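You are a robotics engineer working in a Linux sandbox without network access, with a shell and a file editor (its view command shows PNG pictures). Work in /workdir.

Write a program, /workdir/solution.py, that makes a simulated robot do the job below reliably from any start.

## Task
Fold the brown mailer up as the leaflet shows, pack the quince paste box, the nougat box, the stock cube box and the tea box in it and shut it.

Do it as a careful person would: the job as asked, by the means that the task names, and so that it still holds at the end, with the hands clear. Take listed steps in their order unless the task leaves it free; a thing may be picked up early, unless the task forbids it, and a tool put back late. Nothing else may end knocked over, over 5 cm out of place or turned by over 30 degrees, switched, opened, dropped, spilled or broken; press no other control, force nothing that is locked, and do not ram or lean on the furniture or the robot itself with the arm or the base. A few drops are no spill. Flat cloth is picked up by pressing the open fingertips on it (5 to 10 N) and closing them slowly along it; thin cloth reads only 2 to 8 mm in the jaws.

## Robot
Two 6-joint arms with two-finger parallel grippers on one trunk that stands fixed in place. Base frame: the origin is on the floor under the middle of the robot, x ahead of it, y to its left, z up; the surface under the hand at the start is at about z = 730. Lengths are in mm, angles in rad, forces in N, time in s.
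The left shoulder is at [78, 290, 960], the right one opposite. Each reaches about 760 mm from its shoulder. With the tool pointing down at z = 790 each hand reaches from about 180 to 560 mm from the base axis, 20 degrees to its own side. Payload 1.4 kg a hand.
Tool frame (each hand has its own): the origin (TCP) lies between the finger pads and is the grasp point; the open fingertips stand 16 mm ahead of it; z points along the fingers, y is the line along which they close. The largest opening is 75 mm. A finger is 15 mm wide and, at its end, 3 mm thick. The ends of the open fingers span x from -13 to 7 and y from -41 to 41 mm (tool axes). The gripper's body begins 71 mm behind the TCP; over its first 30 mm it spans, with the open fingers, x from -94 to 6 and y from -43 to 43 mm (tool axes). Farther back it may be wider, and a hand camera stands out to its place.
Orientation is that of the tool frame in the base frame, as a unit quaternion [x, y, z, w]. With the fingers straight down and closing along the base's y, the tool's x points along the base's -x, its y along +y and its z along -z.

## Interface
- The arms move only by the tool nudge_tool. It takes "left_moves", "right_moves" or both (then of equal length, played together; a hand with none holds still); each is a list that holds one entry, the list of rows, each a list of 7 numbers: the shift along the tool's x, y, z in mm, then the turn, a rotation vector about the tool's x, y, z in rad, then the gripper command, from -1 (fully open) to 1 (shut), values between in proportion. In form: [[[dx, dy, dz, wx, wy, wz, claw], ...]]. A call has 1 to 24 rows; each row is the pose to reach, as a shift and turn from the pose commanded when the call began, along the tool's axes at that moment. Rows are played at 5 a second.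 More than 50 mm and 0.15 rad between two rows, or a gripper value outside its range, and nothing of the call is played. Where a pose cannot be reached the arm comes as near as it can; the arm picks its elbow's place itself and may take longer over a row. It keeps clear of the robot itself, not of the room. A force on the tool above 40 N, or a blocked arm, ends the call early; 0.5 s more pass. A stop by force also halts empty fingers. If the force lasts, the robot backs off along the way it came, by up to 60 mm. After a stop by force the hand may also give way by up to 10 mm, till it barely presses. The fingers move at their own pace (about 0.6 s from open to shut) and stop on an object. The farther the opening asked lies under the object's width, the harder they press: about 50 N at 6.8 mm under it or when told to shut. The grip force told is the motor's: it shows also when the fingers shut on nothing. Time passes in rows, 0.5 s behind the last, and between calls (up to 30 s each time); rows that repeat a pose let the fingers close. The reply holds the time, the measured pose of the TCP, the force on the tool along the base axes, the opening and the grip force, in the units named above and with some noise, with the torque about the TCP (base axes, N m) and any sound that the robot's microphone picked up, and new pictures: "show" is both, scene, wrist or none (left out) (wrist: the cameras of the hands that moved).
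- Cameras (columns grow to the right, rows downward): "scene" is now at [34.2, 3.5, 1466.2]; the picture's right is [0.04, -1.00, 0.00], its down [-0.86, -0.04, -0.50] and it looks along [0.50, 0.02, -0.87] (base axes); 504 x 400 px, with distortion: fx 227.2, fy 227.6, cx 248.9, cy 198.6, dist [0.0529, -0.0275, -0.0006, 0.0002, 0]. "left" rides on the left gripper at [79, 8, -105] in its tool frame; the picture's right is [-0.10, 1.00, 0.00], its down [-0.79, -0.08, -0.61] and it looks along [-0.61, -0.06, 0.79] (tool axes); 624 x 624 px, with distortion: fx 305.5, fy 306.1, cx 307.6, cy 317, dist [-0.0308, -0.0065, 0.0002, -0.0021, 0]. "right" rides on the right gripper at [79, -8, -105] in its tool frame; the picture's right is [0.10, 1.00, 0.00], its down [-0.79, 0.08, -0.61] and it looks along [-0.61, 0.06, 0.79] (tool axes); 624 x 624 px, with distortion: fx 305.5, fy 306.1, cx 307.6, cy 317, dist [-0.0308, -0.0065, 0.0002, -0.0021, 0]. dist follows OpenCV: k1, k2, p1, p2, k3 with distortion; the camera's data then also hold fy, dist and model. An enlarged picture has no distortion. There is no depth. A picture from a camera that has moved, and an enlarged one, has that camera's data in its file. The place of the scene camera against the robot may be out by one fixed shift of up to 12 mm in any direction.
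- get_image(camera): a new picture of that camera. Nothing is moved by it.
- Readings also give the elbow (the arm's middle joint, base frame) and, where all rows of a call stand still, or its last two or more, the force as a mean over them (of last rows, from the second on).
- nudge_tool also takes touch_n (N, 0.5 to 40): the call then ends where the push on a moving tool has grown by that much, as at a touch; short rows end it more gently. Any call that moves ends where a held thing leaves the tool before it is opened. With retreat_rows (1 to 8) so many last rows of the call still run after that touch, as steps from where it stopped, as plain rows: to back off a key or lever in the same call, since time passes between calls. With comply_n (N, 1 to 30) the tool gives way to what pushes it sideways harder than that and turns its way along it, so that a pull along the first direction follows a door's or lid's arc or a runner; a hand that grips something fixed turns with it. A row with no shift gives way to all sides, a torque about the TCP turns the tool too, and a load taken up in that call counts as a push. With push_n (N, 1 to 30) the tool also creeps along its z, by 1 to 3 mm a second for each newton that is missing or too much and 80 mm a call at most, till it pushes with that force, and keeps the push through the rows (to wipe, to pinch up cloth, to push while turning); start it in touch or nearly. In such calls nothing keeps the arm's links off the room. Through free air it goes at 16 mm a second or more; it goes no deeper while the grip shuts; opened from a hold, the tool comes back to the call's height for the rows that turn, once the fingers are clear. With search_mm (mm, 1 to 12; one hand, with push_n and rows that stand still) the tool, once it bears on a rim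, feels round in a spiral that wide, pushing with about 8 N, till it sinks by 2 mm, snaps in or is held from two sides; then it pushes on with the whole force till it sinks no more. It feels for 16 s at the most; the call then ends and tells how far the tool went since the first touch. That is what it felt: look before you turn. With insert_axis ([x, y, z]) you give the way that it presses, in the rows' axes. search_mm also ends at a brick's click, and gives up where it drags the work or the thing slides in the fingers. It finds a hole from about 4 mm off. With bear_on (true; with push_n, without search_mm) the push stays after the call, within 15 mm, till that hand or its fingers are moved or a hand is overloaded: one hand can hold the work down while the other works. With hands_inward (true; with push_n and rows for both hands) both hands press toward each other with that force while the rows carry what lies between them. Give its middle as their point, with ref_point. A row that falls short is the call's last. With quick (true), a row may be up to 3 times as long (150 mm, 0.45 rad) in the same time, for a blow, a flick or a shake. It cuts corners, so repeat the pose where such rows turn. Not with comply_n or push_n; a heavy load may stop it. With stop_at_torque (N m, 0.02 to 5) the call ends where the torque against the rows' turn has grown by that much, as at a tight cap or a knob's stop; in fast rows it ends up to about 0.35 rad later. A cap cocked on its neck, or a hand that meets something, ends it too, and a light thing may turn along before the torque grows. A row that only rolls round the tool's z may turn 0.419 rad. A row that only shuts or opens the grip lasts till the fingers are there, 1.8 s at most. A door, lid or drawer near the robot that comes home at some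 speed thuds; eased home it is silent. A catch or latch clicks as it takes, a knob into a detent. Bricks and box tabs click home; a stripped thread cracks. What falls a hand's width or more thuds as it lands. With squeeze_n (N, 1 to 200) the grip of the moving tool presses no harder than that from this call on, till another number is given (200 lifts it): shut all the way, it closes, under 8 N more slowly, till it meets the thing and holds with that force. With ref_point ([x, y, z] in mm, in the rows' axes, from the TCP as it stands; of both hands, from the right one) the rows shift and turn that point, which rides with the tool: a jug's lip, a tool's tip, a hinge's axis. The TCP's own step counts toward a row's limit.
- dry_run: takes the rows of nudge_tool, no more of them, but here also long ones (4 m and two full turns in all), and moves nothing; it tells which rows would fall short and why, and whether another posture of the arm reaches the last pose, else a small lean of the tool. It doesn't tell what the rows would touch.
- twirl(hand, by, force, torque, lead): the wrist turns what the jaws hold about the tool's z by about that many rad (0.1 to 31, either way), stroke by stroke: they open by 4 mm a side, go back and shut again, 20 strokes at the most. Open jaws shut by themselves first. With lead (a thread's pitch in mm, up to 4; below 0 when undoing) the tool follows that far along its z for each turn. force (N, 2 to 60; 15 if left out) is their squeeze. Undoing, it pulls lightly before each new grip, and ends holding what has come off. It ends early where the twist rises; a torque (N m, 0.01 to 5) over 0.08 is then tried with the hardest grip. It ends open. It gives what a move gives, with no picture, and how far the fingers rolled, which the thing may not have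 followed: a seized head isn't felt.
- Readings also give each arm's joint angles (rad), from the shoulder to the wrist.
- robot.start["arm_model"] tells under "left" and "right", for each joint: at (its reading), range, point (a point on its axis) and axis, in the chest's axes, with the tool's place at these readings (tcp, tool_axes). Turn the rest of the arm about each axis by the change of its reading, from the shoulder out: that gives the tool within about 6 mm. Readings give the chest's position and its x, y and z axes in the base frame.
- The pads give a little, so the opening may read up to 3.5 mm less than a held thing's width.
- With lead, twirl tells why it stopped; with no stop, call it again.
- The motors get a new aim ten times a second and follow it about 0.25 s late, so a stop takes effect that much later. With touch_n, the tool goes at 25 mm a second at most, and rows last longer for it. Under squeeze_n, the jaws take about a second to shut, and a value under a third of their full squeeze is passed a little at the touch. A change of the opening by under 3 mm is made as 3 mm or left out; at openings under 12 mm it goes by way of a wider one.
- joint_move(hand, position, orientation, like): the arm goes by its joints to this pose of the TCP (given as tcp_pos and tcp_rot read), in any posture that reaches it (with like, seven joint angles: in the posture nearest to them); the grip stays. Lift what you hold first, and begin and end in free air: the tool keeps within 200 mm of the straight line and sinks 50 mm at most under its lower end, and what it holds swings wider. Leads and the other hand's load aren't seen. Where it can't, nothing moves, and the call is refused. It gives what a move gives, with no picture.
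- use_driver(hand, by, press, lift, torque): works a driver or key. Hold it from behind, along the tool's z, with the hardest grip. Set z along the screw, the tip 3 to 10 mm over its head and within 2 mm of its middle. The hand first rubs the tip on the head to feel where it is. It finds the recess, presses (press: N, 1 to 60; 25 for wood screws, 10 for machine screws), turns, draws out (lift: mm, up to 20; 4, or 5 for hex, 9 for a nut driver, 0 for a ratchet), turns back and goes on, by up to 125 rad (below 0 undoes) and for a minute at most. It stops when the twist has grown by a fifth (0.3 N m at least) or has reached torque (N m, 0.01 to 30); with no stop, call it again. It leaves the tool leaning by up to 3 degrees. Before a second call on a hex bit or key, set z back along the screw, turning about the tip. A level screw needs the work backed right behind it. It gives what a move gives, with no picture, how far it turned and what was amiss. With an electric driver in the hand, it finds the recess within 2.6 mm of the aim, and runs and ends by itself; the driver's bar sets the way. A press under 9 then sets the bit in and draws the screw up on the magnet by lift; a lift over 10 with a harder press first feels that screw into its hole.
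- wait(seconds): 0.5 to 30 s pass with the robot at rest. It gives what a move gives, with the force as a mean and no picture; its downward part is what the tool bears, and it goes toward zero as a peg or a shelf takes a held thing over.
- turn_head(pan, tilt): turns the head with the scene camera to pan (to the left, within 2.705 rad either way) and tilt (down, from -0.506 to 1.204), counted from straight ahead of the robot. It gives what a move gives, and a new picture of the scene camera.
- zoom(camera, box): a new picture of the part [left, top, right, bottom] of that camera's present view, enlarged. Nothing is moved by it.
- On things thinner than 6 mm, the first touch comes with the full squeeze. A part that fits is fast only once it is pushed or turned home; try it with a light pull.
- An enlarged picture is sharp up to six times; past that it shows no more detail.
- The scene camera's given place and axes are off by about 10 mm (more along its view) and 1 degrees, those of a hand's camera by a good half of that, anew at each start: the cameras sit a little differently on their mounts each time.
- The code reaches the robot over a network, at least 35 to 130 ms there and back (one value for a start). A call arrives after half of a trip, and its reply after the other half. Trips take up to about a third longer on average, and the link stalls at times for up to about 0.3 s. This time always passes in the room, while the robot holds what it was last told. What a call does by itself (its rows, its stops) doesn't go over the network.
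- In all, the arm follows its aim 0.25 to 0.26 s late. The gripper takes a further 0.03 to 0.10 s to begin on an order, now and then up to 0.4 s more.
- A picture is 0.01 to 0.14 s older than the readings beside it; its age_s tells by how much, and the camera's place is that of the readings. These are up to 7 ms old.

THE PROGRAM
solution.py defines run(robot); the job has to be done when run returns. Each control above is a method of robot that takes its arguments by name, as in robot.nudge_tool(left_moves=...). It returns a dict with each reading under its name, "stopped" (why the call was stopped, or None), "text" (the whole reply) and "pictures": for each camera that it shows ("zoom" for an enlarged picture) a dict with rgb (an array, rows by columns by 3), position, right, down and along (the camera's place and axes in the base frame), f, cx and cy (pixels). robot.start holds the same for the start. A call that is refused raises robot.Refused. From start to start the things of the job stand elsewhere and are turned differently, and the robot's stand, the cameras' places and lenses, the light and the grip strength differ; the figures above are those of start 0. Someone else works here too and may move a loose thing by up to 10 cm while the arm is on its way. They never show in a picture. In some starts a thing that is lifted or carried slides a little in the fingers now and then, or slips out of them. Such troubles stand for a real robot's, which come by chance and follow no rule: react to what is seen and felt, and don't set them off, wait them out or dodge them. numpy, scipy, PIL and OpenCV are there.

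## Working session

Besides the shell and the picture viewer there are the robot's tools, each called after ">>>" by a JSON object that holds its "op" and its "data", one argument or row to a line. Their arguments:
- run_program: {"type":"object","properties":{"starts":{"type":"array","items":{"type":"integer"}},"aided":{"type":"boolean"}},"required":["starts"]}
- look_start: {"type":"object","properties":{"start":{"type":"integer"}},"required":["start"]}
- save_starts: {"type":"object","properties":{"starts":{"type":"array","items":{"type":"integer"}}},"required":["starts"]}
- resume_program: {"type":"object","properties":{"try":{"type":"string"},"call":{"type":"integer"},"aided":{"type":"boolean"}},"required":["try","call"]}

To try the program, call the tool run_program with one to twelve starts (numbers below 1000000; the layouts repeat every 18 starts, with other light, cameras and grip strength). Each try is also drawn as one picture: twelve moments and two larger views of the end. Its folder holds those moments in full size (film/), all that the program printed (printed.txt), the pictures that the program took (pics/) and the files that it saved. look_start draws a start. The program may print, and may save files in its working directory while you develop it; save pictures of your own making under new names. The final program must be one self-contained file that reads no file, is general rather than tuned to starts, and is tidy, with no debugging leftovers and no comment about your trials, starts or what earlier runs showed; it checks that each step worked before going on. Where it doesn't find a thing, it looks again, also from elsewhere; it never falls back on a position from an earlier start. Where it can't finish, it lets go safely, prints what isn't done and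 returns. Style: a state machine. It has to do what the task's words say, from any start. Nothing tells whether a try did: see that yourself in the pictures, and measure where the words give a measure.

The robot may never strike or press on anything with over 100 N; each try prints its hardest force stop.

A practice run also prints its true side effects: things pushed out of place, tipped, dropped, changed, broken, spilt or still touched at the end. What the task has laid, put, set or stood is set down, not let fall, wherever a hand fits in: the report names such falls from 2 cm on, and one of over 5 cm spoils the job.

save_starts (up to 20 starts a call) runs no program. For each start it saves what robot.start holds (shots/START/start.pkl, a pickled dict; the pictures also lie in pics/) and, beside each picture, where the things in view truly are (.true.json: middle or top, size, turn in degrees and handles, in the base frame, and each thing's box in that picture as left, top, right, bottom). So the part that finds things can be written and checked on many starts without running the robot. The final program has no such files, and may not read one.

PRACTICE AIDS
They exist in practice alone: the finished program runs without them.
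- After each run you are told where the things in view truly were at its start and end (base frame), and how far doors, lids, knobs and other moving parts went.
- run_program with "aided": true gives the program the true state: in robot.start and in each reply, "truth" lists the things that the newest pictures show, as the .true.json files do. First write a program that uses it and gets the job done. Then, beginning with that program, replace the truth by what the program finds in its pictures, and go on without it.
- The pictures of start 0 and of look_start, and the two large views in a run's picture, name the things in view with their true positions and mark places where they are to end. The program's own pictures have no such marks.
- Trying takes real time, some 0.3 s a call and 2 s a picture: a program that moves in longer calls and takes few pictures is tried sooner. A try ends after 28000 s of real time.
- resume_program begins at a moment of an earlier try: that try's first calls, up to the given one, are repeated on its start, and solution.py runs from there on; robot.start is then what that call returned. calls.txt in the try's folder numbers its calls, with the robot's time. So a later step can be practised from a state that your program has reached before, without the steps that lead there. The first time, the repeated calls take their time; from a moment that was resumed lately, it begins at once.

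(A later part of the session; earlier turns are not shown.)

```bash
cd /workdir/dev; cat i_bench.py k_run.py
```

```text
# ---------------------------------------------------------------- knowing where things are, and free ways between them

TABLE_TOP = [(x, y, TABLE) for x in (150, 800) for y in (-650, 650)]
BOX_GRIP, FULL_GRIP = 28, 200                       # the boxes do not bear the gripper's full force
Hold = namedtuple("Hold", "hand side u r")          # a pinch on the front wall


def park_pose(hand):
    return pose(DOWN, (290, 470 * SIDE[hand], 960))


class Bench:
    """The things on the table as last seen, and moves of the hands among them."""

    def __init__(self, robot):
        self.rig, self.table = Rig(robot), None
        self.base, self.angles = None, {}           # the mailer's pose and the angles of its panels
        self.boxes, self.packed = {}, {}            # poses of the boxes on the table, and of those in the mailer in its axes
        self.loose, self.hold = (), None            # the panels whose angles may change by themselves
        self.taken_at = None                        # the pose of the tool where it last took up a box

    def frame(self, hand, side=None):
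        """The mailer's axes for a hand that works from its own side, or from this one."""
        return Frame(self.base, side or -SIDE[hand])

    def track(self, hand, side=None):
        return self.rig.track(hand, self.frame(hand, side))

    def locate(self, *loose):
        """Finds the mailer and the angles of the loose panels anew; gives how far it is from where it was thought."""
        view, self.loose = self.rig.look(corners(self.base, self.angles), 15), loose
        self.angles.update({"lid": 0} if "lid" in loose else {})
        found = fit_mailer(view, self.base, self.angles, loose)
        for back in self.angles["back"] + np.array([-9, 9]) if "back" in loose and found[2] < 0.88 else ():
            found = max(found, fit_mailer(view, self.base, {**self.angles, "back": min(back, 89)}, loose), key=lambda fit: fit[2])
        if found[2] < 0.72:
            view = self.rig.look(corners(self.base, self.angles), 110)
            rough = spot_mailer(view, self.base, self.angles) if self.angles else spot_blank(self.rig.look(TABLE_TOP))[0]
            view = self.rig.look(corners(rough, self.angles), 15)
            found = max(found, fit_mailer(view, rough, self.angles, loose), key=lambda fit: fit[2])
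        if found[2] < 0.45:
            raise Trouble("the mailer is not seen as it should be")
        before = corners(self.base, self.angles)
        distance = np.linalg.norm(corners(found[0], self.angles) - before, axis=1).mean()
        self.base, self.angles = found[:2]
        if self.hold:
            frame = self.frame(self.hold.hand, self.hold.side)
            self.hold = self.hold._replace(u=carry(inv(frame.origin) @ self.rig.where(self.hold.hand), TIP)[0])
        return distance

    def recognise(self, shapes, *loose):
        """Finds the mailer in that one of the shapes (changes to its angles) which agrees best with the picture."""
        shapes = [{**self.angles, **shape} for shape in shapes]
        view = self.rig.look(np.concatenate([corners(self.base, shape) for shape in shapes]), 100)
        starts = [(base, shape) for shape in shapes for base in (self.base, spot_mailer(view, self.base, shape))]
        self.base, self.angles, _ = best_fit(view, starts, loose)
        self.locate(*loose)

    def undisturbed(self):
        """Whether the mailer still stands where it was seen; if not, it is found anew."""
        before = self.base, self.angles, self.hold
        if self.locate(*self.loose) > 6:
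            return False
        self.base, self.angles, self.hold = before
        return True

    def find_box(self, name):
        """Finds a box on the table: from the head, and failing that with the hand cameras from either side."""
        near = spot_box(self.rig.look(TABLE_TOP), name)
        box = None if near is None else fit_box(self.rig.look(near, 75), name, near)
        for hand, y in (("left", 200), ("right", -200), ("left", 430), ("right", -430)):
            if box is None:
                self.rig.play(self.reach(hand, pose(tilted(0, 30), (330, y, 980)), 75).hold(2), show="wrist")
                view = self.rig.hand_view(hand)
                near = spot_box(view, name)
                box = None if near is None else fit_box(view, name, near)
                self.park(hand)
        if box is None:
            raise Trouble(f"the {name} is not found")
        self.boxes[name] = box

    def look_down(self, hand, point):
        """A picture of the hand's camera from straight above a point."""
        ways = [np.array([cosd(azimuth), -SIDE[hand] * sind(azimuth), 0]) for azimuth in (120, 150, 90, 180)]
        goals = [touching(axes(way * sind(20) - UP * cosd(20), x=way), self.rig.arms[hand].lens[:3, 3], (*point[:2], TABLE + 320))
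                 for way in ways]
        self.rig.play(self.reach(hand, next((T for T in goals if self.reachable(hand, T)), goals[0]), 75).hold(2), show="wrist")
        return self.rig.hand_view(hand)

    def other_boxes(self, but=None):
        """The balls of each box whose place is known, but for this one."""
        boxes = {**self.boxes, **{name: self.base @ box for name, box in self.packed.items()}}
        return [box_balls(name, box) for name, box in boxes.items() if name != but]

    def fits(self, hand, T, opening, name):
        """Whether the hand has room at this pose, where it works on a box."""
        arm = self.rig.arms[hand]
        balls = arm.balls(arm.solve(T)[0], opening)
        rooms = [room_between(balls, other) for other in self.other_boxes(name)]
        return min(room_to_panels(balls, panel_poses(self.base, self.angles)), *rooms, 0) > -3

    def room(self, arm, q, opening):
        """The clearance of an arm at these joints from all that is known to stand about."""
        balls, other = arm.balls(q, opening), self.rig.arms[OTHER[arm.hand]]
        return min(arm.body_room(q, opening), (balls[:, 2] - balls[:, 3]).min() - TABLE,
                   room_between(balls, other.balls(other.q, other.opening)) - 10,
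                   self.table.before_leaflet(balls, balls[:, 3]),
                   room_to_panels(balls, panel_poses(self.base, self.angles)),
                   *[room_between(balls, box) + 10 for box in self.other_boxes()])

    def reachable(self, hand, *poses, opening=0, spare=0):
        """Whether the hand reaches all these poses, clear of the robot and the leaflet."""
        arm = self.rig.arms[hand]
        for T in poses:
            q, miss = arm.solve(T)
            balls = arm.balls(q, opening)
            if miss > 1 or q[2] < BENT or arm.body_room(q, opening) < 22 + spare or self.table.before_leaflet(balls, balls[:, 3]) < 5:
                return False
        return True

    def reach(self, hand, goal, opening, frame=Frame()):
        """A track through free air to the pose."""
        arm, goal = self.rig.arms[hand], frame.pose(goal)
        end, wide = arm.joints_for(goal), max(opening, arm.opening)
        ends, known = [(q, self.room(arm, q, wide)) for q in (arm.q, end)], {}

        def lack(a, b):
            """By how much the way between two postures comes too close to something."""
            key = a.tobytes() + b.tobytes()
            if key not in known:
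                known[key] = max(min(25, *[room - 3 + 25 * np.abs(q - at).max() for at, room in ends]) - self.room(arm, q, wide)
                                 for q in np.linspace(a, b, 2 + int(np.abs(b - a).max() / 0.08))[1:])
            return known[key]

        def ways_off(q):
            T = arm.tool(q)
            steps = [UP * h + np.array([0, arm.side * y, 0]) - T[:3, 2] * back for h, y, back in
                     ((0, 0, 70), (90, 0, 0), (40, 90, 30), (170, 40, 0), (60, 190, 0))]
            return [[]] + [[arm.solve(shifted(T, d), q)[0]] for d in steps]

        aside = [[]] + [[arm.solve(pose(tilted(0, 25), (x, arm.side * y, z)))[0]] for x, y, z in ((300, 330, 930), (330, 180, 1020))]
        leaving, coming = ways_off(arm.q), ways_off(end)
        paths = [[arm.q, *a, *m, *b, end] for a in leaving for m in aside for b in coming]
        best = (np.inf, None)
        for path in sorted(paths, key=lambda p: (np.abs(np.diff(p, axis=0)) * (2, 2, 2, 1, 1, 0.5)).max(1).sum() + 0.05 * len(p)):
            if all(lack(a, b) < best[0] for a, b in zip(path, path[1:])):
                best = max(lack(a, b) for a, b in zip(path, path[1:])), path
                if best[0] <= 0:
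                    break
        if best[0] > 15:
            raise Trouble(f"the {hand} hand finds no free way to {goal[:3, 3].round()}")
        track, arm.trim = self.rig.track(hand, frame), np.zeros(6)
        for q in best[1][1:]:
            track.swing(q, opening)
        return track

    def approach(self, hand, goal, opening, side=None):
        """Brings the hand to a pose in the mailer's axes, and again if the mailer was moved meanwhile."""
        for _ in range(3):
            self.rig.play(self.reach(hand, goal, opening, self.frame(hand, side)))
            if self.hold or self.undisturbed():
                return self.track(hand, side)
        raise Trouble("the mailer does not stay where it is")

    def park(self, *hands):
        for hand in hands:
            self.rig.play(self.reach(hand, park_pose(hand), 75), squeeze_n=FULL_GRIP)

    def free(self, hand):
        """Takes a hand out of whatever it was doing and parks it; a box that it still holds goes back to where it lay."""
        rig, arm = self.rig, self.rig.arms[hand]
        if len(arm.cargo) and rig.squeezes(hand):
            rig.play(self.reach(hand, shifted(self.taken_at, UP * 35), arm.opening), carrying=True)
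            self.set_down(hand, self.taken_at)
        arm.cargo = np.zeros((0, 4))
        if self.hold and self.hold.hand == hand:
            self.hold = None
        if gap(arm.tool(), park_pose(hand))[0] > 40:
            wider = 75 if arm.tool()[2, 3] > TABLE + 85 else 16 if rig.width(hand) > 1 else 0
            track = rig.track(hand).hold(3, np.clip(rig.width(hand) + wider, 0, 75))
            if arm.body_room(arm.q, arm.opening) < 22:
                track.line(shifted(arm.tool(), (25, 0, 0)), step=12)
            tool = arm.tool(track.q)
            backs = [shifted(tool, UP * up - tool[:3, 2] * back) for up, back in ((15, 60), (15, 30), (40, 0))]
            for back in [back for back in backs if self.reachable(hand, back)][:1]:
                track.line(back, step=12)
            rig.play(track)
        self.park(hand)

    def pinches(self, hand):
        return 1.0 < self.rig.width(hand) < 4.5

    def check_pinch(self, hand, what):
        if not self.pinches(hand):
            raise Trouble(f"the {hand} hand has missed the {what}")

    def holding(self, angle, down=0, moment=0, lift=0):
        """A track on which the holding hand keeps the front wall at this angle and presses the base down, or lifts it."""
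        hand, side, u, r = self.hold
        track = self.rig.track(hand, Frame(shifted(self.base, UP * lift), side))
        return track.line(front_grip(angle, u, r), force=front_load(angle, -down * UP, moment, r), step=8)

    def take_hold(self, hand, place=None):
        """Pinches the front wall, above the boxes if there are any: on the hand's own side, or from a side at a given u."""
        tilt, r = max(self.angles.get("base", 0), 0), 41 if self.packed else 24
        side, u = place or (-SIDE[hand], 45 if self.packed else 56)
        angle = self.angles["front"] + self.angles.get("base", 0)
        track = self.approach(hand, front_grip(angle, u, 85, tilt), 30 if self.packed else 40, side)
        self.rig.play(track.line(front_grip(angle, u, r, tilt), step=12).hold(1).hold(4, 0))
        self.check_pinch(hand, "front wall")
        self.hold = Hold(hand, side, u, r)
        self.rig.play(self.holding(89, 4, 100))
        self.angles.update(base=0, front=89)

    def let_go(self, angle):
        """Lets the front wall go at its resting angle and parks the hand."""
        hand, _, u, _ = self.hold
        self.rig.play(self.holding(angle).hold(3, 30).line(front_grip(angle, u, 90)))
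        self.hold, self.angles["front"] = None, angle
        self.park(hand)

    def slide(self, hand, goals, lift, track=None):
        """Takes the mailer by the pinched front wall through these poses; the track has it lifted by so much already."""
        track = track or self.rig.track(hand)
        grip, track.frame = inv(shifted(self.base, UP * lift)) @ track.arm.tool(track.q), Frame()
        for goal in goals:
            distance, angle = gap(self.base, goal)
            for share in np.linspace(0, 1, 2 + int(max(distance / 20, angle / 0.08)))[1:]:
                track.line(shifted(blend(self.base, goal, share), UP * lift) @ grip)
            self.base = goal
        self.rig.play(track.hold(1).line(self.base @ grip, step=4).hold(1))
        self.check_pinch(hand, "front wall")

    def bring(self, *goals):
        """Takes the mailer through these poses with the holding hand."""
        lift = 3 if self.packed else 8
        self.angles["front"] = 89
        self.slide(self.hold.hand, goals, lift, self.holding(89, lift=lift))

    def pick(self, name, hand, choose_grasp):
        """Lifts a box off the table, by the grasp in its axes that choose_grasp gives for its pose."""
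        rig, width = self.rig, BOXES[name][1]
        for _ in range(3):
            box = self.boxes[name]
            grasp = choose_grasp(box)
            rig.play(self.reach(hand, shifted(box @ grasp, UP * 45), min(75, width + 28)).hold(2), show="wrist")
            seen = fit_box(rig.hand_view(hand), name, np.r_[box[:2, 3], TABLE])
            if seen is None:
                self.park(hand)
                self.find_box(name)
                continue
            self.boxes[name] = seen = like(seen, box)
            if gap(seen, box)[0] < 12 and gap(seen, box)[1] < 0.15:
                break
        else:
            raise Trouble(f"the {name} is not where it was seen")
        self.take_up(name, hand, grasp)
        return grasp

    def take_up(self, name, hand, grasp):
        """Comes down on a box from close above it, grips it and lifts it."""
        rig, tool = self.rig, self.boxes[name] @ grasp
        track = rig.track(hand).line(shifted(tool, UP * 25), tool, step=12).hold(1)
        rig.play(track.hold(6, BOXES[name][1] - 7), squeeze_n=BOX_GRIP)
        self.check_grip(hand, name)
        del self.boxes[name]
        rig.arms[hand].cargo, self.taken_at = box_balls(name, inv(grasp)), tool
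        rig.play(rig.track(hand).line(shifted(tool, UP * 35), step=15), carrying=True)

    def lay_down(self, name, hand, grasp, place):
        """Lays the carried box on the table and parks the hand."""
        rig, tool = self.rig, place @ grasp
        rig.play(self.reach(hand, shifted(tool, UP * 35), rig.arms[hand].opening), carrying=True)
        self.set_down(hand, tool)
        rig.play(rig.track(hand).hold(3, min(75, BOXES[name][1] + 24)).line(shifted(tool, UP * 45)))
        self.boxes[name] = place
        self.park(hand)

    def drag(self, name, hand, goal, above=35):
        """Draws a box some way toward a point, with the shut fingertips on its top."""
        top = carry(self.boxes[name], (0, 0, BOXES[name][2] / 2))
        way = np.r_[goal[:2] - top[:2], 0]
        way *= min(1, 80 / np.linalg.norm(way))
        x, y, _ = top - self.rig.arms[hand].points[0]
        starts = [touching(tilted(math.degrees(math.atan2(y, x)), tilt, roll), TIP, top + UP * 5 * abs(sind(tilt)))
                  for roll in (0, 45, -45, 90, -90) for tilt in (0, 25, -25, 45, -45, 58)]
        start = next((T for T in starts if self.reachable(hand, *[shifted(T, d + UP * h) for d in (0, way) for h in (0, above)])
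                      and all(self.fits(hand, shifted(T, d), 0, name) for d in (0, way))), None)
        if start is None:
            raise Trouble(f"the {name} is out of reach")
        track = self.reach(hand, shifted(start, UP * above), 0).line(shifted(start, UP * 8), step=8).line(start, step=3).press(-5 * UP)
        self.rig.play(track.line(shifted(start, way), step=6).hold(2).press(SLACK).line(shifted(start, way + UP * above)))
        self.boxes[name] = shifted(self.boxes[name], way)
        self.park(hand)

    def check_grip(self, hand, name):
        if not self.rig.squeezes(hand) or abs(self.rig.width(hand) - BOXES[name][1]) > 6.5:
            raise Trouble(f"the {name} is not between the fingers")

    def set_down(self, hand, tool, way=(12 * UP,)):
        """Lowers the carried box, by way of these shifts from it, till the tool has this pose."""
        first, *others = [shifted(tool, d) for d in way]
        self.rig.play(self.rig.track(hand).line(first, step=12).hold(1).line(*others, tool, step=4).hold(2), carrying=True)
        if self.rig.lag(hand)[2] > 10:
            raise Trouble("the box has landed on something")
        self.rig.arms[hand].cargo = np.zeros((0, 4))


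# ---------------------------------------------------------------- the state machine

PATIENCE = 4                                        # how often a state may fail


def work(job, state):
    visits = Counter()
    while state != "done":
        visits[state] += 1
        try:
            if visits[state] > 20:
                raise Trouble("the step does not come to an end")
            state = getattr(job, state)()
        except (Trouble, job.rig.robot.Refused, ValueError) as trouble:
            print(f"{state}: {trouble}")
            job.failures[state] += 1
            job.failed = job.failed if state == "recover" else state
            if job.failures[state] > PATIENCE:
                return give_up(job)
            state = "recover"
    print("The mailer is folded, packed and shut.")


def give_up(job):
    for _ in range(2):
        try:
            job.stop_work()
            break
        except (Trouble, job.rig.robot.Refused, ValueError) as trouble:
            print(f"letting go: {trouble}")
    print(f"Not done: the step '{job.failed}' and those after it.")


def run(robot):
    work(Job(robot), "survey")
```

```bash
cd /workdir/dev; cat b_arm.py c_rig.py
```

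```text
# ---------------------------------------------------------------- one arm

JOINTS = [0, 1, 3, 4, 5, 6]
REST = np.array([0, 0, np.pi / 2, 0, np.pi / 2, 0])
BENT = 0.7                                          # with a straighter elbow the force reads false
WRIST = (-44, 0, -166)                              # in the tool's axes
LINK_MASS = np.array([0.15, 1.47, 0.98, 0.46, 0.35, 0.75])
LINK_CENTRE = np.array([[10, 0, 21], [20, 0, 173], [150, 0, 359], [325, 0, 411], [350, 0, 365], [430, 0, 361.0]])
FLEX = np.radians([0, 0.08, 0, 0.52, 0.9, 0])       # give of each joint under gravity, per N m
STIFFNESS = np.array([80, 80, 80, 10, 10, 10.0])    # of the motors, in N m per rad
FRICTION = np.radians([0.18, 0.55, 0.42, 0.32, 0.42, 0.3])   # how far each joint trails its aim
TRIM = np.array([0.02, 0.02, 0.02, 0.06, 0.06, 0.04])        # the most that is added to it for a shortfall


def read_pose(reply, hand):
    return pose(Rotation.from_quat(reply[hand + "_tcp_rot"]).as_matrix(), reply[hand + "_tcp_pos"])


def camera_pose(picture):
    return pose(np.c_[unit(picture["right"]), unit(picture["down"]), unit(picture["along"])], picture["position"])


class Arm:
    """Kinematics of an arm as its motors read it, and as it truly is once calibrated."""

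    def __init__(self, hand, start):
        self.hand, self.side = hand, SIDE[hand]
        model = start["arm_model"][hand]
        chest = pose(np.array(start["chest axes"]).T.round(), np.round(start["chest position"]))
        at = np.array(model["at"])[JOINTS]
        self.low, self.high = np.array(model["range"])[JOINTS].T
        self.points = carry(chest, np.array(model["point"])[JOINTS])
        self.axes = np.array([unit(a) for a in np.array(model["axis"])[JOINTS]])
        self.tip = chest @ pose(axes(model["tool_axes"][2], x=np.array(model["tool_axes"][0])), model["tcp"])
        links = self.links(2 * REST - at)
        self.points = np.array([carry(L, p) for L, p in zip(links, self.points)])
        self.axes = np.array([(L[:3, :3] @ a).round() for L, a in zip(links, self.axes)])
        self.tip = links[-1] @ self.tip
        self.tip[:3, :3] = self.tip[:3, :3].round()
        self.root = pose(None, self.points[0])
        self.mount = inv(self.nominal(at)) @ camera_pose(start["pictures"][hand])
        self.set_errors(np.zeros(22))
        self.q = at                                 # the joints as wanted
        self.aim = read_pose(start, hand)           # the pose last commanded
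        self.lead = np.zeros(6)                     # the way each joint last went, -1 to 1
        self.force = np.zeros(6)                    # the force and moment that the fingertips are to exert
        self.trim = np.zeros(6)                     # what is added to the joints' aims for a lasting shortfall
        self.sent = at                              # the joints last aimed at, friction aside
        self.opening = float(np.clip(start[hand + "_gripper_width"], 0, 75))
        self.cargo = np.zeros((0, 4))               # balls for a carried box, in the tool's axes

    def set_errors(self, x):
        self.errors = np.array(x)
        self.base = self.root @ twist(x[0:6]) @ inv(self.root)
        self.offset = np.r_[0, x[6:10], 0]
        self.flange = twist(x[10:16])
        self.lens = self.mount @ twist(x[16:22])

    def links(self, q):
        T, out = np.eye(4), []
        for point, axis, angle in zip(self.points, self.axes, q - REST):
            T = T @ hinge(point, axis, angle)
            out.append(T)
        return out

    def nominal(self, q):
        return self.links(q)[-1] @ self.tip

    def sag(self, q):
        L = np.array(self.links(q))
        R, t = L[:, :3, :3], L[:, :3, 3]
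        centre = np.einsum("nij,nj->ni", R, LINK_CENTRE + self.points[0]) + t
        point, axis = np.einsum("nij,nj->ni", R, self.points) + t, np.einsum("nij,nj->ni", R, self.axes)
        weight = LINK_MASS * 9.81e-3
        lever = np.cumsum((centre * weight[:, None])[::-1], 0)[::-1] - point * np.cumsum(weight[::-1])[::-1, None]
        return FLEX * (axis[:, 1] * lever[:, 0] - axis[:, 0] * lever[:, 1])

    def tool(self, q=None):
        q = self.q if q is None else q
        return self.base @ self.nominal(q + self.offset + self.sag(q)) @ self.flange

    def jacobian(self, L, at):
        axis = np.einsum("nij,nj->ni", L[:, :3, :3], self.axes)
        point = np.einsum("nij,nj->ni", L[:, :3, :3], self.points) + L[:, :3, 3]
        return np.cross(axis, at - point).T, axis.T

    def strain(self, q, force):
        """How far the joints have to be aimed past q for the fingertips to exert this force (N) and moment (N mm)."""
        if not force.any():
            return np.zeros(6)
        L = np.array(self.links(q))
        return np.vstack(self.jacobian(L, carry(L[-1] @ self.tip, (0, 0, 16)))).T @ force / 1000 / STIFFNESS

    def descend(self, goal, q, steps=40):
        """Joints that bring the nominal chain to the goal, and the miss in mm."""
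        scale = np.array([1, 1, 1, 200, 200, 200.0])
        for _ in range(steps):
            L = np.array(self.links(q))
            T = L[-1] @ self.tip
            miss = np.r_[goal[:3, 3] - T[:3, 3], log(goal[:3, :3] @ T[:3, :3].T)] * scale
            if np.abs(miss).max() < 0.02:
                break
            J = np.vstack(self.jacobian(L, T[:3, 3])) * scale[:, None]
            step = np.linalg.solve(J.T @ J + 20 * np.eye(6), J.T @ miss)
            q = np.clip(q + step * min(1, 0.4 / np.abs(step).max()), self.low + 0.03, self.high - 0.03)
        return q, np.linalg.norm(miss)

    def solve(self, T, q=None):
        """Joint readings at which the tool truly has the pose T, and the miss in mm."""
        goal = inv(self.base) @ T @ inv(self.flange)
        if q is None:
            wrist = carry(goal, WRIST) - self.points[0]
            turn = -self.side * math.atan2(wrist[1], wrist[0])
            q = np.array([turn, 0.6, 1.5, 0.6, 1.57, 0])
            q[5] = min(np.linspace(-1.8, 1.8, 5), key=lambda r: gap(self.nominal(np.r_[q[:5], r]), goal)[1])
        else:
            q = q + self.offset
        bent, miss = self.descend(goal, q)
        q = bent - self.offset - self.sag(bent - self.offset)
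        return q, miss + 200 * np.abs(q - np.clip(q, self.low + 0.02, self.high - 0.02)).sum()

    def joints_for(self, T, q=None):
        """Joint readings for the pose T; at a joint's limit, the tool leans by a few degrees to keep its place."""
        def misses(q):
            step = inv(T) @ self.tool(q)
            return np.r_[step[:3, 3], 40 * log(step[:3, :3])]

        q, miss = self.solve(T, q)
        if miss > 1:
            limits = self.low + 0.04 - self.offset.clip(max=0), self.high - 0.04 - self.offset.clip(min=0)
            q = least_squares(misses, q.clip(*limits), bounds=limits, max_nfev=30).x
            if np.linalg.norm(misses(q)) > 3:
                raise Trouble(f"the {self.hand} hand cannot reach {T[:3, 3].round()}")
        return q

    def balls(self, q, opening):
        """Balls (x, y, z, radius) that stand for the hand, its camera, the wrist and the forearm."""
        L = [self.base @ T for T in self.links(q + self.offset)]
        tool, w = L[5] @ self.tip @ self.flange, opening / 2
        finger = [(0, 1, 12, 5), (-6, 3, 0, 10), (-14, 6, -18, 14), (-10, 12, -45, 17), (-45, 12, -45, 17), (-78, 13, -56, 16)]
        hand = [(x, s * (y + w), z, r) for x, y, z, r in finger for s in (1, -1)]
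        hand += [(x, y, -76, 20) for x in (-10, -44, -78) for y in (-29, 0, 29)]
        hand += [(-44, 0, z, 33) for z in (-105, -135, -170)] + [(x, 0, -105, 8) for x in (5, 25, 45, 62)]
        hand = np.r_[hand, [(79, 8 * self.side, -105, 18)], self.cargo]
        elbow, wrist, knuckle = carry(L[2], self.points[2]), carry(L[2], self.points[3]), self.points[4]
        rest = [(*carry(L[3], knuckle + UP * h), 38) for h in (0, 28)] + [(*wrist, 48)]
        rest += [(*carry(L[3], knuckle + (-40, 0, -10)), 38)] + [(*(wrist + (elbow - wrist) * t), 48) for t in (0.25, 0.5, 0.75)]
        return np.r_[np.c_[carry(tool, hand[:, :3]), hand[:, 3]], rest]

    def body_room(self, q, opening):
        """Clearance from the plate that carries the arms, in truth and as the robot reckons it from its readings."""
        balls = self.balls(q, opening)
        read = carry(self.nominal(q) @ inv(self.tool(q)), balls[:, :3])
        outside = [np.c_[P[:, 0] - 160, np.abs(P[:, 2] - 842) - 12].clip(0) for P in (balls, read)]
        return (np.linalg.norm(outside, axis=2) - balls[:, 3] + [[0], [5]]).min()

    def drift(self):
        """How far the wrist lies from where it is read, in a working posture."""
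        q = self.solve(pose(DOWN, (380, 100 * self.side, 800)))[0]
        return carry(self.tool(q), WRIST) - carry(self.nominal(q), WRIST)

    def read_joints(self, reply):
        """The joints in a reply, refined by the more finely given poses of the tool and its camera."""
        q = np.array(reply[self.hand + "_joint angles"])[JOINTS]
        T = self.nominal(q)
        T[:3, 3] = reply[self.hand + "_tcp_pos"]
        picture = reply.get("pictures", {}).get(self.hand)
        if picture:
            T[:3, :3] = camera_pose(picture)[:3, :3] @ self.mount[:3, :3].T
        return self.descend(T, q, 3)[0]


# ---------------------------------------------------------------- both arms

def room_between(a, b):
    return (np.linalg.norm(a[:, None, :3] - b[None, :, :3], axis=2) - a[:, None, 3] - b[None, :, 3]).min()


def wrench(force):
    """A force, with or without a moment, as six numbers."""
    return np.r_[force, np.zeros(6 - len(force))]


def row_of(start, aim, opening):
    step = inv(start) @ aim
    return [*step[:3, 3].tolist(), *log(step[:3, :3]).tolist(), 1 - opening / 37.5]


class Frame:
    """Axes in which tool poses and forces are given; with side -1 they are mirrored from right to left."""

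    def __init__(self, origin=np.eye(4), side=1):
        self.origin, self.side = origin @ np.diag([side, 1, 1, 1.0]), side

    def pose(self, T):
        return self.origin @ T @ np.diag([1, self.side, 1, 1.0])

    def load(self, force):
        R, force = self.origin[:3, :3], wrench(force)
        return np.r_[R @ force[:3], self.side * R @ force[3:]]


class Track:
    """A motion of one hand under construction: rows of joint readings, finger opening and fingertip force."""

    def __init__(self, arm, frame=Frame()):
        self.arm, self.frame, self.rows = arm, frame, []
        self.q, self.opening, self.force = arm.q, arm.opening, arm.force

    def add(self, q, opening=None, force=None):
        self.q = q
        self.opening = self.opening if opening is None else opening
        self.force = self.force if force is None else force
        self.rows.append((self.q, self.opening, self.force))
        return self

    def hold(self, rows=1, opening=None):
        for _ in range(rows):
            self.add(self.q, opening)
        return self

    def press(self, force, rows=3):
        """Changes the force evenly, staying in place."""
        for f in np.linspace(self.force, self.frame.load(force), rows + 1)[1:]:
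            self.add(self.q, force=f)
        return self

    def line(self, *poses, step=30.0, turn=0.11, opening=None, force=None):
        """Straight lines through the poses; the opening and the force change evenly along the first one."""
        for B in map(self.frame.pose, poses):
            A, first = self.arm.tool(self.q), np.r_[self.opening, self.force]
            last = np.r_[self.opening if opening is None else opening, self.force if force is None else self.frame.load(force)]
            distance, angle = gap(A, B)
            n = max(1, math.ceil(max(distance / step, angle / turn) - 1e-3))
            for i in range(1, n + 1):
                now = first + (last - first) * i / n
                self.add(self.arm.joints_for(blend(A, B, i / n), self.q), now[0], now[1:])
        return self

    def swing(self, goal, opening=None):
        """A move joint by joint to these joint readings."""
        first = self.q
        tools = [self.arm.nominal(first + (goal - first) * t) for t in np.linspace(0, 1, 9)]
        pace = max(max(d / 38, a / 0.115) for d, a in (gap(A, B) for A, B in zip(tools, tools[1:])))
        n = max(1, math.ceil(8 * max(pace, np.abs(goal - first).max() / 8 / 0.2)))
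        for i in range(1, n + 1):
            self.add(first + (goal - first) * i / n, opening)
        return self


class Rig:
    """Sends tracks to the robot, making up for joint friction, and takes pictures."""

    def __init__(self, robot):
        self.robot, self.reply, self.clicks = robot, robot.start, 0
        self.arms = {hand: Arm(hand, robot.start) for hand in SIDE}
        self.scene = {k: v for k, v in robot.start["pictures"]["scene"].items() if k != "rgb"}
        self.size = robot.start["pictures"]["scene"]["rgb"].shape[1::-1]
        self.eye, self.white = camera_pose(self.scene), {}      # the table's tint in each hand's camera

    def track(self, hand, frame=Frame()):
        return Track(self.arms[hand], frame)

    def play(self, *tracks, show=None, carrying=False, **options):
        """Plays the tracks together; raises Trouble where a call is stopped or falls short.

        Card that gives way between the fingers stops a call like a dropped thing, a crease that snaps stops it like a
        blow, and a single row may be out of reach; a few times over, the rows then go on."""
        tracks = [t for t in tracks if t.rows]
        sent = {hand: arm.aim for hand, arm in self.arms.items()}
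        rows, patience = self.aims(tracks), 8
        while rows:
            part = self.in_steps(sent, rows)
            moves = {hand + "_moves": [[row_of(sent[hand], *row[hand]) for row, _ in part]] for hand in rows[0]}
            rows = rows[part[-1][1]:]
            self.reply = self.listen(self.robot.nudge_tool(**moves, **options, show=show if show and not rows else "none"))
            options = {}
            sent.update({hand: aim for hand, (aim, _) in part[-1][0].items()})
            why = self.reply["stopped"] or "".join(re.findall("out of reach.*", self.reply["text"]))
            if not why:
                continue
            self.anchor(*SIDE)
            row, costs = re.search(r"row (\d+)", why), {"out of reach": 3} if carrying else {"out of reach": 2, "held thing": 1, "force": 4}
            patience -= next((cost for word, cost in costs.items() if word in why and row), 9)
            if patience < 0:
                self.take_over()
                raise Trouble("a move was cut short: " + why)
            sent = {hand: read_pose(self.reply, hand) for hand in SIDE}
            played = [row for row, _ in part]
            nearest = np.argmin([max(gap(sent[hand], aim)[0] for hand, (aim, _) in row.items()) for row in played[:int(row.group(1))]])
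            first = nearest if "force" in why else min(int(row.group(1)), len(played) - 1)
            still = {hand: (arm.aim, arm.opening) for hand, arm in self.arms.items()}
            rows = [{**still, **row} for row in played[first:] + rows]
        return self.reply

    @staticmethod
    def in_steps(sent, rows):
        """The first rows cut into steps that a row may take, each with the number of rows done by it."""
        part, before = [], sent
        for done, row in enumerate(rows):
            n = math.ceil(max(max(d / 48, a / 0.143, 1) for d, a in (gap(before[hand], row[hand][0]) for hand in row)))
            part += [({hand: (blend(before[hand], aim, j / n), w) for hand, (aim, w) in row.items()}, done + (j == n))
                     for j in range(1, n + 1)]
            before = {hand: aim for hand, (aim, _) in row.items()}
        return part[:24]

    @staticmethod
    def aims(tracks):
        """Row by row, the pose and opening to command for each hand."""
        rows = []
        for i in range(max((len(t.rows) for t in tracks), default=0)):
            for track in tracks:
                arm = track.arm
                arm.q, arm.opening, arm.force = track.rows[min(i, len(track.rows) - 1)]
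                q = arm.q + arm.strain(arm.q, arm.force) + arm.trim
                arm.lead = np.clip(arm.lead + (q - arm.sent) / (0.5 * FRICTION), -1, 1)
                arm.sent, arm.aim = q, arm.nominal(q + FRICTION * arm.lead)
            rows.append({t.arm.hand: (t.arm.aim, t.arm.opening) for t in tracks})
        return rows

    def listen(self, reply):
        self.clicks += sum(line.count("click") for line in reply["text"].split("\n") if line.startswith("heard"))
        return reply

    def rest(self, seconds):
        self.reply = self.listen(self.robot.wait(seconds=seconds))

    def anchor(self, *hands):
        """Commands the poses last read: rows count from the pose commanded, which is not told at the start or after a stop."""
        for hand in hands:
            try:
                self.listen(self.robot.joint_move(hand=hand, position=self.reply[hand + "_tcp_pos"],
                                                  orientation=self.reply[hand + "_tcp_rot"], like=self.reply[hand + "_joint angles"]))
            except self.robot.Refused:
                pass

    def take_over(self):
        """Goes on from where the arms read to be."""
        for arm in self.arms.values():
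            arm.q, arm.aim = arm.read_joints(self.reply), read_pose(self.reply, arm.hand)
            arm.sent, arm.lead, arm.force, arm.trim = arm.q, np.zeros(6), np.zeros(6), np.zeros(6)

    def correct(self, hand, gain=0.7):
        """From the next row on, aims the joints past their goals by a share of what they last fell short."""
        arm = self.arms[hand]
        arm.trim = np.clip(arm.trim + gain * (arm.q - arm.read_joints(self.reply)), -TRIM, TRIM)

    def where(self, hand):
        """The true pose of the tool by the last readings."""
        arm = self.arms[hand]
        return arm.tool(arm.read_joints(self.reply))

    def width(self, hand):
        return self.reply[hand + "_gripper_width"]

    def squeezes(self, hand):
        return self.reply[hand + "_finger_force"] > 10

    def lag(self, hand):
        """How far the tool is from where it is wanted."""
        return self.where(hand)[:3, 3] - self.arms[hand].tool()[:3, 3]

    def look(self, points, margin=20.0):
        """An enlarged scene picture that holds these points."""
        corners = np.concatenate([np.reshape(points, (-1, 3)) + d for d in np.r_[np.eye(3), -np.eye(3)] * margin])
        xy = project(self.scene, self.eye, corners)
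        size = np.array(self.size, float)
        half = size / 2 * np.clip((np.ptp(xy, axis=0) / size).max(), 1 / 6, 1)
        middle = np.clip((xy.min(0) + xy.max(0)) / 2, half, size - half)
        box = np.r_[middle - half, middle + half].round().astype(int).tolist()
        balls = np.concatenate([arm.balls(arm.q, arm.opening) for arm in self.arms.values()])
        return View(self.robot.zoom(camera="scene", box=box)["pictures"]["zoom"], self.eye, balls)

    def hand_view(self, hand):
        """The picture of that hand's camera in the last reply."""
        arm = self.arms[hand]
        view = View(self.reply["pictures"][hand], self.where(hand) @ arm.lens, white=self.white.get(hand))
        view.joints = arm.read_joints(self.reply)
        return view
```

```bash
cd /workdir/dev; cat dv.py; cat z_dev.py; ls ../runs/154_start203/ck* | tail -20; tail -40 ../runs/154_start203/log.txt | cut -c1-220
```

```text
"""offline helpers"""
from lib import *
import pickle, glob, json, os
from PIL import Image
np.set_printoptions(precision=2, suppress=True, linewidth=190)
def rundir(r): return glob.glob(f'/workdir/runs/{r}*')[0]
def load(r, n):
    """job as at the last checkpoint at or before call n"""
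    f = [f for f in sorted(glob.glob(rundir(r) + '/ck*.pkl')) if int(f.split('/')[-1][2:6]) <= n][-1]
    st = pickle.load(open(f, 'rb'))
    def mk(c, d): o = c.__new__(c); o.__dict__.update(d); return o
    job = mk(Job, st['job']); job.rig = mk(Rig, st['rig']); job.rig.arms = {h: mk(Arm, d) for h, d in st['arms'].items()}
    job.table = job.table and mk(Table, job.table); job.hold = job.hold and Hold(*job.hold); return job
def show(ims, cols=3, w=480):
    S = [cv2.resize(np.asarray(i) if np.ndim(i) == 3 else np.dstack([(255 * np.asarray(i, float).clip(0, 1)).astype('u1')] * 3), (w, int(w * .8)), interpolation=cv2.INTER_AREA) for i in ims]; cols = min(cols, len(S)); S += [S[0] * 0] * (-len(S) % cols)
    Image.fromarray(np.vstack([np.hstack(S[i:i + cols]) for i in range(0, len(S), cols)])).save('/tmp/m.png')
def pic(r, name):
    f = rundir(r) + '/pics/' + name; j = json.load(open(f + '.json')); j['rgb'] = np.array(Image.open(f + '.png').convert('RGB')); return j
def view(r, n):
    d = pickle.load(open(rundir(r) + f'/v{n:04d}.pkl', 'rb')); return View(dict(d['lens'], rgb=cv2.imdecode(d['png'], 1)), d['camera'], d['balls'])


# ================================================================ development harness
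import pickle, time, os, traceback
from PIL import Image
np.set_printoptions(precision=1, suppress=True, linewidth=190)
SHORT = {'front wall':'front','back wall':'back','lid':'lid','tuck flap':'tuck'}
for _h in SIDE:
    SHORT.update({_h+' outer wall':_h+' outer',_h+' wall top':_h+' top',_h+' inner wall':_h+' inner',_h+' lid wing':_h+' wing',_h+' front ear':_h+' front ear',_h+' back ear':_h+' back ear'})
def abbr(n): return n.replace('left ','L').replace('right ','R').replace('front ear','fe').replace('back ear','be')
LOG = open('log.txt', 'w')
def note(*a): print(*a, file=LOG, flush=True)
class Counted:
    def __init__(s, robot, n=0):
        s.r = robot; s.n = n; s.start = robot.start; s.Refused = robot.Refused; s.last = robot.start; s.time = 0; s.pics = []
    def __getattr__(s, name):
        f = getattr(s.r, name)
        def g(**k):
            s.n += 1
            r = f(**k); s.time = r.get('time', s.time)
            if r.get('truth') and r.get('pictures'): s.last = r
            ex = [l for l in r['text'].split('\n') if not l.startswith(('left_','right_','time','chest','head','left joints','right joints','stops so far')) and l.strip() and name!='dry_run']
            if ex and name not in ('zoom','get_image'): note('   <%d>'%s.n, ' | '.join(ex)[:300])
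            return r
        return g
def truth(reply):
    th = {t['name']: t for t in reply.get('truth', [])}
    return th, {SHORT[n[13:]]: t['now'] for n, t in th.items() if 'now' in t and n[13:] in SHORT}
def say(rig, tag=''):
    th, ang = truth(rig.robot.last); m = th.get('brown mailer', {})
    note(f'[{rig.robot.n}] {tag}', m.get('centre'), m.get('yaw'), m.get('tilt'), ' '.join(f'{abbr(n)}={a:.{DIG[0]}f}' for n, a in sorted(ang.items()) if abs(a) > 1.2))
def sketch(view, im, base=None, ang={}, col=(0,255,255)):
    for n, T in panel_poses(base, ang).items():
        P = np.array(PANELS[n][3], float); P = np.c_[P, np.zeros(len(P))]
        cv2.polylines(im, [np.round(view.project(carry(T, P)) * 8).astype('i4')], True, col, 1, cv2.LINE_AA, 3)
def keep(rig, im, tag):
    im = (255 * (im / 255.) ** .75).astype('u1'); im = cv2.resize(im, (int(400*im.shape[1]/im.shape[0]),400), interpolation=cv2.INTER_AREA)
    cv2.putText(im, f'{rig.robot.n} {tag}', (4, 16), 0, .55, (255, 255, 0), 2); Image.fromarray(im).save(f'k{rig.robot.n:04d}_{tag.split()[0]}.jpg', quality=90)
def checkpoint(job, state):
    r = job.rig.robot; job.rig.robot = None; rep = job.rig.reply
    job.rig.reply = {k: v for k, v in rep.items() if k != 'pictures'}
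    st = dict(job=dict(job.__dict__, rig=None, table=job.table and job.table.__dict__, hold=job.hold and tuple(job.hold)), rig=dict(job.rig.__dict__, arms=None), arms={h: dict(a.__dict__) for h, a in job.rig.arms.items()}, n=r.n, state=state)
    pickle.dump(st, open(f'ck{r.n:04d}_{state}.pkl', 'wb')); job.rig.robot = r; job.rig.reply = rep
def restore(robot, path):
    st = pickle.load(open(path, 'rb'))
    def mk(c, d): o = c.__new__(c); o.__dict__.update(d); return o
    job = Job.__new__(Job); job.rig = mk(Rig, st['rig']); job.rig.arms = {h: mk(Arm, d) for h, d in st['arms'].items()}
    rig = job.rig; job.__dict__.update(st['job']); job.rig = rig
    job.table = job.table and mk(Table, job.table); job.hold = job.hold and Hold(*job.hold)
    for k, v in dict(failures=Counter(), missed=Counter(), failed=None, taken_at=None, lid_rest=0, slides=0).items(): job.__dict__.setdefault(k, v)
    job.rig.robot = Counted(robot, st['n']); return job, st['state']
STATE = ['']; DIG = [0]
def wrap_method(cls, name, after):
    f = getattr(cls, name)
    def g(self, *a, **k):
        r = f(self, *a, **k); after(self, r, *a, **k); return r
    setattr(cls, name, g)
def after_look(rig, v, *a):
    rig.robot.view = v; pickle.dump(dict(lens=v.lens, png=cv2.imencode('.png', v.rgb)[1], camera=v.camera, balls=v.balls), open(f'v{rig.robot.n:04d}.pkl', 'wb'))
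wrap_method(Rig, 'hand_view', after_look)
wrap_method(Rig, 'look', after_look)
def after_locate(job, d, *loose):
    v = job.rig.robot.view; im = v.rgb.copy(); sketch(v, im, job.base, job.angles); keep(job.rig, im, STATE[0] + ' locate')
    say(job.rig, f'  locate {job.base[:2, 3]} turn {turn_of(job.base):.1f} d={d:.1f} share={SHARE[0]:.2f} ' + ' '.join(f'{k}={job.angles[k]:.0f}' for k in loose) + ' | true')
wrap_method(Bench, 'locate', after_locate)
_agreement = agreement
def agreement(view, base, angles):
    r = _agreement(view, base, angles); note(f'      agree {r:.3f}', base[:2, 3], ' '.join(f'{abbr(n)}={a:.0f}' for n, a in angles.items() if 'ear' not in n and 'wing' not in n)); return r
SHARE = [0]; _fit_mailer = fit_mailer
def fit_mailer(*a, **k):
    r = _fit_mailer(*a, **k); SHARE[0] = r[2]; return r
_fit_box = fit_box
def fit_box(view, name, near):
    r = _fit_box(view, name, near); t = truth(RIG[0].robot.last)[0].get(name, {})
    note(f'[{RIG[0].robot.n}]   fit_box', name, None if r is None else (r[:3, 3], round(math.degrees(yaw_of(r)), 1)), '| true', t.get('centre'), t.get('yaw'), t.get('tilt'))
    if 'dist' in view.lens or r is None:
        im = view.rgb.copy()
        if r is not None:
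            L, W, H = BOXES[name]; cv2.polylines(im, [view.project(carry(r, [(a*L/2, b*W/2, H/2) for a, b in ((1,1),(1,-1),(-1,-1),(-1,1))])).round().astype('i4')], True, (0,255,255), 1)
        keep(RIG[0], im, STATE[0] + ' box')
    return r
_calibrate = calibrate
def calibrate(arm, views):
    r = _calibrate(arm, views); note('   calibrate', arm.hand, len(views), r); return r
def after_play(rig, reply, *tracks, **k):
    moving = {t.arm.hand: len(t.rows) for t in tracks if t.rows}
    B = JOB[0].base[:3, :3] if JOB[0].base is not None else np.eye(3)
    note(f'[{rig.robot.n}]  ', [f for f in traceback.extract_stack() if f.name not in ('g', 'after_play', 'fine')][-1].name, ' '.join(f"{h[0]}:{moving.get(h, 0)} w={rig.width(h):.1f}/{reply[h + '_finger_force']:.0f} lag={(rig.lag(h) @ B).round().astype(int)} F={(np.array(reply[h + '_contact_force']) @ B).round().astype(int)}" for h in SIDE if h in moving or rig.arms[h].force.any()))
    if STATE[0] in WATCH:
        job = JOB[0]; v = rig.look(corners(job.base, job.angles), 40); keep(rig, v.rgb, STATE[0] + ' watch'); say(rig, '  watch')
wrap_method(Rig, 'play', after_play)
_play = Rig.play
def fine(rig, *tracks, **k):
    n = FINE.get(STATE[0]); tracks = [t for t in tracks if t.rows]
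    if not n: return _play(rig, *tracks, **k)
    for i in range(0, max(len(t.rows) for t in tracks), n):
        parts = [Track(t.arm) for t in tracks]
        for p, t in zip(parts, tracks): p.rows = t.rows[i:i + n] or t.rows[-1:]
        r = _play(rig, *parts, **k)
    return r
Rig.play = fine; FINE = {}
RIG = [None]; JOB = [None]; RESUME = None; STOP = None; WATCH = ()
def enter(job, state):
    STATE[0] = state; checkpoint(job, state); note(f'== {state} call {job.rig.robot.n} t={job.rig.robot.time:.0f} cpu={time.process_time():.0f}')
    if state == STOP: raise KeyboardInterrupt
for _s in STATES:
    def _mk(_s=_s, f=getattr(Job, _s)):
        def g(self):
            enter(self, _s)
            try: return f(self)
            except Exception as e:
                where = ','.join(f'{fr.name}:{fr.lineno}' for fr in traceback.extract_tb(e.__traceback__)[1:] if fr.name != 'g')
                note('!!', _s, repr(e), where); print('!!', self.rig.robot.n, _s, str(e)[:110], where[-60:])
                if self.base is not None:
                    v = self.rig.look(corners(self.base, self.angles), 80); keep(self.rig, v.rgb, _s + ' FAIL'); say(self.rig, 'FAIL')
                raise
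        return g
    setattr(Job, _s, _mk())
def run(robot):
    if RESUME: job, state = restore(robot, RESUME)
    else: job, state = Job(Counted(robot)), 'survey'
    RIG[0], JOB[0] = job.rig, job
    try: work(job, state)
    except KeyboardInterrupt: pass
    v = job.rig.look(corners(job.base, job.angles), 60); keep(job.rig, v.rgb, 'end'); say(job.rig, 'END'); note('time', job.rig.robot.time)
../runs/154_start203/ck0283_pack.pkl
../runs/154_start203/ck0292_recover.pkl
../runs/154_start203/ck0299_pack.pkl
../runs/154_start203/ck0301_rescue.pkl
../runs/154_start203/ck0312_pack.pkl
../runs/154_start203/ck0328_pack.pkl
../runs/154_start203/ck0336_recover.pkl
../runs/154_start203/ck0345_pack.pkl
../runs/154_start203/ck0353_recover.pkl
../runs/154_start203/ck0362_pack.pkl
../runs/154_start203/ck0370_recover.pkl
../runs/154_start203/ck0379_pack.pkl
../runs/154_start203/ck0387_recover.pkl
../runs/154_start203/ck0396_pack.pkl
../runs/154_start203/ck0404_recover.pkl
../runs/154_start203/ck0413_pack.pkl
../runs/154_start203/ck0421_recover.pkl
../runs/154_start203/ck0430_pack.pkl
[404] FAIL [413.0, -13.0, 731.0] -62.0 0 back=90 Linner=87 Louter=90 Ltop=92 Rtop=88
== recover call 404 t=779 cpu=19
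[408]   park r:1 w=75.0/0 lag=[0 0 0] F=[0 1 0]
[409]   free l:1 w=49.6/26 lag=[-1 -3 -4] F=[ 0  1 -3]
[410]   set_down l:8 w=49.6/26 lag=[-2 -2  1] F=[-1 -1  2]
[411]   free l:10 w=65.6/0 lag=[ 0 -1  0] F=[0 2 0]
[412]   park l:7 w=75.0/0 lag=[-2 -3  1] F=[ 1  3 -1]
[413]   locate [411.3 -14.1] turn 28.2 d=0.0 share=0.97 lid=1 | true [413.0, -13.0, 731.0] -62.0 0 Ltop=92 Rtop=88
== pack call 413 t=793 cpu=20
[414]   locate [411.3 -14.1] turn 28.2 d=0.0 share=0.98 lid=1 | true [413.0, -13.0, 731.0] -62.0 0 Ltop=92 Rtop=88
[417]   fit_box stock cube box (array([464.9, 429.1, 739. ]), -0.3) | true [469.0, 431.0, 739.0] 180.0 0
[418]   pick l:10 w=75.0/0 lag=[ 1 -4  0] F=[0 1 1]
[418]   fit_box stock cube box (array([462.9, 426.2, 739. ]), -0.4) | true [469.0, 431.0, 739.0] 180.0 0
[419]   take_up l:12 w=49.6/25 lag=[ 0  0 -1] F=[ 0 -1  2]
[420]   take_up l:3 w=49.6/25 lag=[ 2 -1 -3] F=[ 0  3 -3]
!! pack Trouble('the left hand finds no free way to [401. -12. 827.]') pack:2004,lay_in:2462,lay_in:2017,reach:1353
[421] FAIL [413.0, -13.0, 731.0] -62.0 0 back=90 Linner=87 Louter=90 Ltop=92 Rtop=88
== recover call 421 t=802 cpu=23
[425]   park r:1 w=75.0/0 lag=[0 0 0] F=[0 1 0]
[426]   free l:1 w=49.6/25 lag=[-1 -5 -6] F=[ 1  3 -2]
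[427]   set_down l:8 w=49.6/25 lag=[-1 -2 -1] F=[0 1 1]
[428]   free l:10 w=65.6/0 lag=[-1 -1 -1] F=[ 1  1 -2]
[429]   park l:7 w=74.6/0 lag=[-2  1  2] F=[0 2 0]
[430]   locate [411.3 -14.1] turn 28.2 d=0.0 share=0.98 lid=1 | true [413.0, -13.0, 731.0] -62.0 0 Ltop=92 Rtop=88
== pack call 430 t=816 cpu=23
[431]   locate [411.3 -14.1] turn 28.2 d=0.0 share=0.98 lid=1 | true [413.0, -13.0, 731.0] -62.0 0 Ltop=92 Rtop=88
[434]   fit_box stock cube box (array([462.9, 427.3, 739. ]), -0.5) | true [467.0, 429.0, 739.0] 179.0 0
[435]   pick l:10 w=74.6/0 lag=[-1 -1  3] F=[-1  0  0]
[435]   fit_box stock cube box (array([460.5, 423.9, 739. ]), -0.6) | true [467.0, 429.0, 739.0] 179.0 0
[436]   take_up l:12 w=49.6/24 lag=[ 0 -3  0] F=[0 0 1]
[437]   take_up l:3 w=49.6/23 lag=[ 0 -2 -3] F=[ 1  0 -2]
!! pack Trouble('the left hand finds no free way to [401. -12. 827.]') pack:2004,lay_in:2462,lay_in:2017,reach:1353
[438] FAIL [413.0, -13.0, 731.0] -62.0 0 back=90 Linner=87 Louter=90 Ltop=92 Rtop=88
[442]   park r:1 w=75.0/0 lag=[0 0 0] F=[-1 -1 -2]
[443]   free l:1 w=49.6/24 lag=[-1 -2 -3] F=[ 0  1 -1]
[444]   set_down l:8 w=49.6/24 lag=[-1 -1  0] F=[0 0 2]
[445]   free l:10 w=65.6/0 lag=[ 0 -1  0] F=[ 1  3 -1]
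[446]   park l:7 w=74.4/0 lag=[ 1  1 -1] F=[1 0 0]
[447] END [413.0, -13.0, 731.0] -62.0 0 Ltop=92 Rtop=88
time 840.0
```

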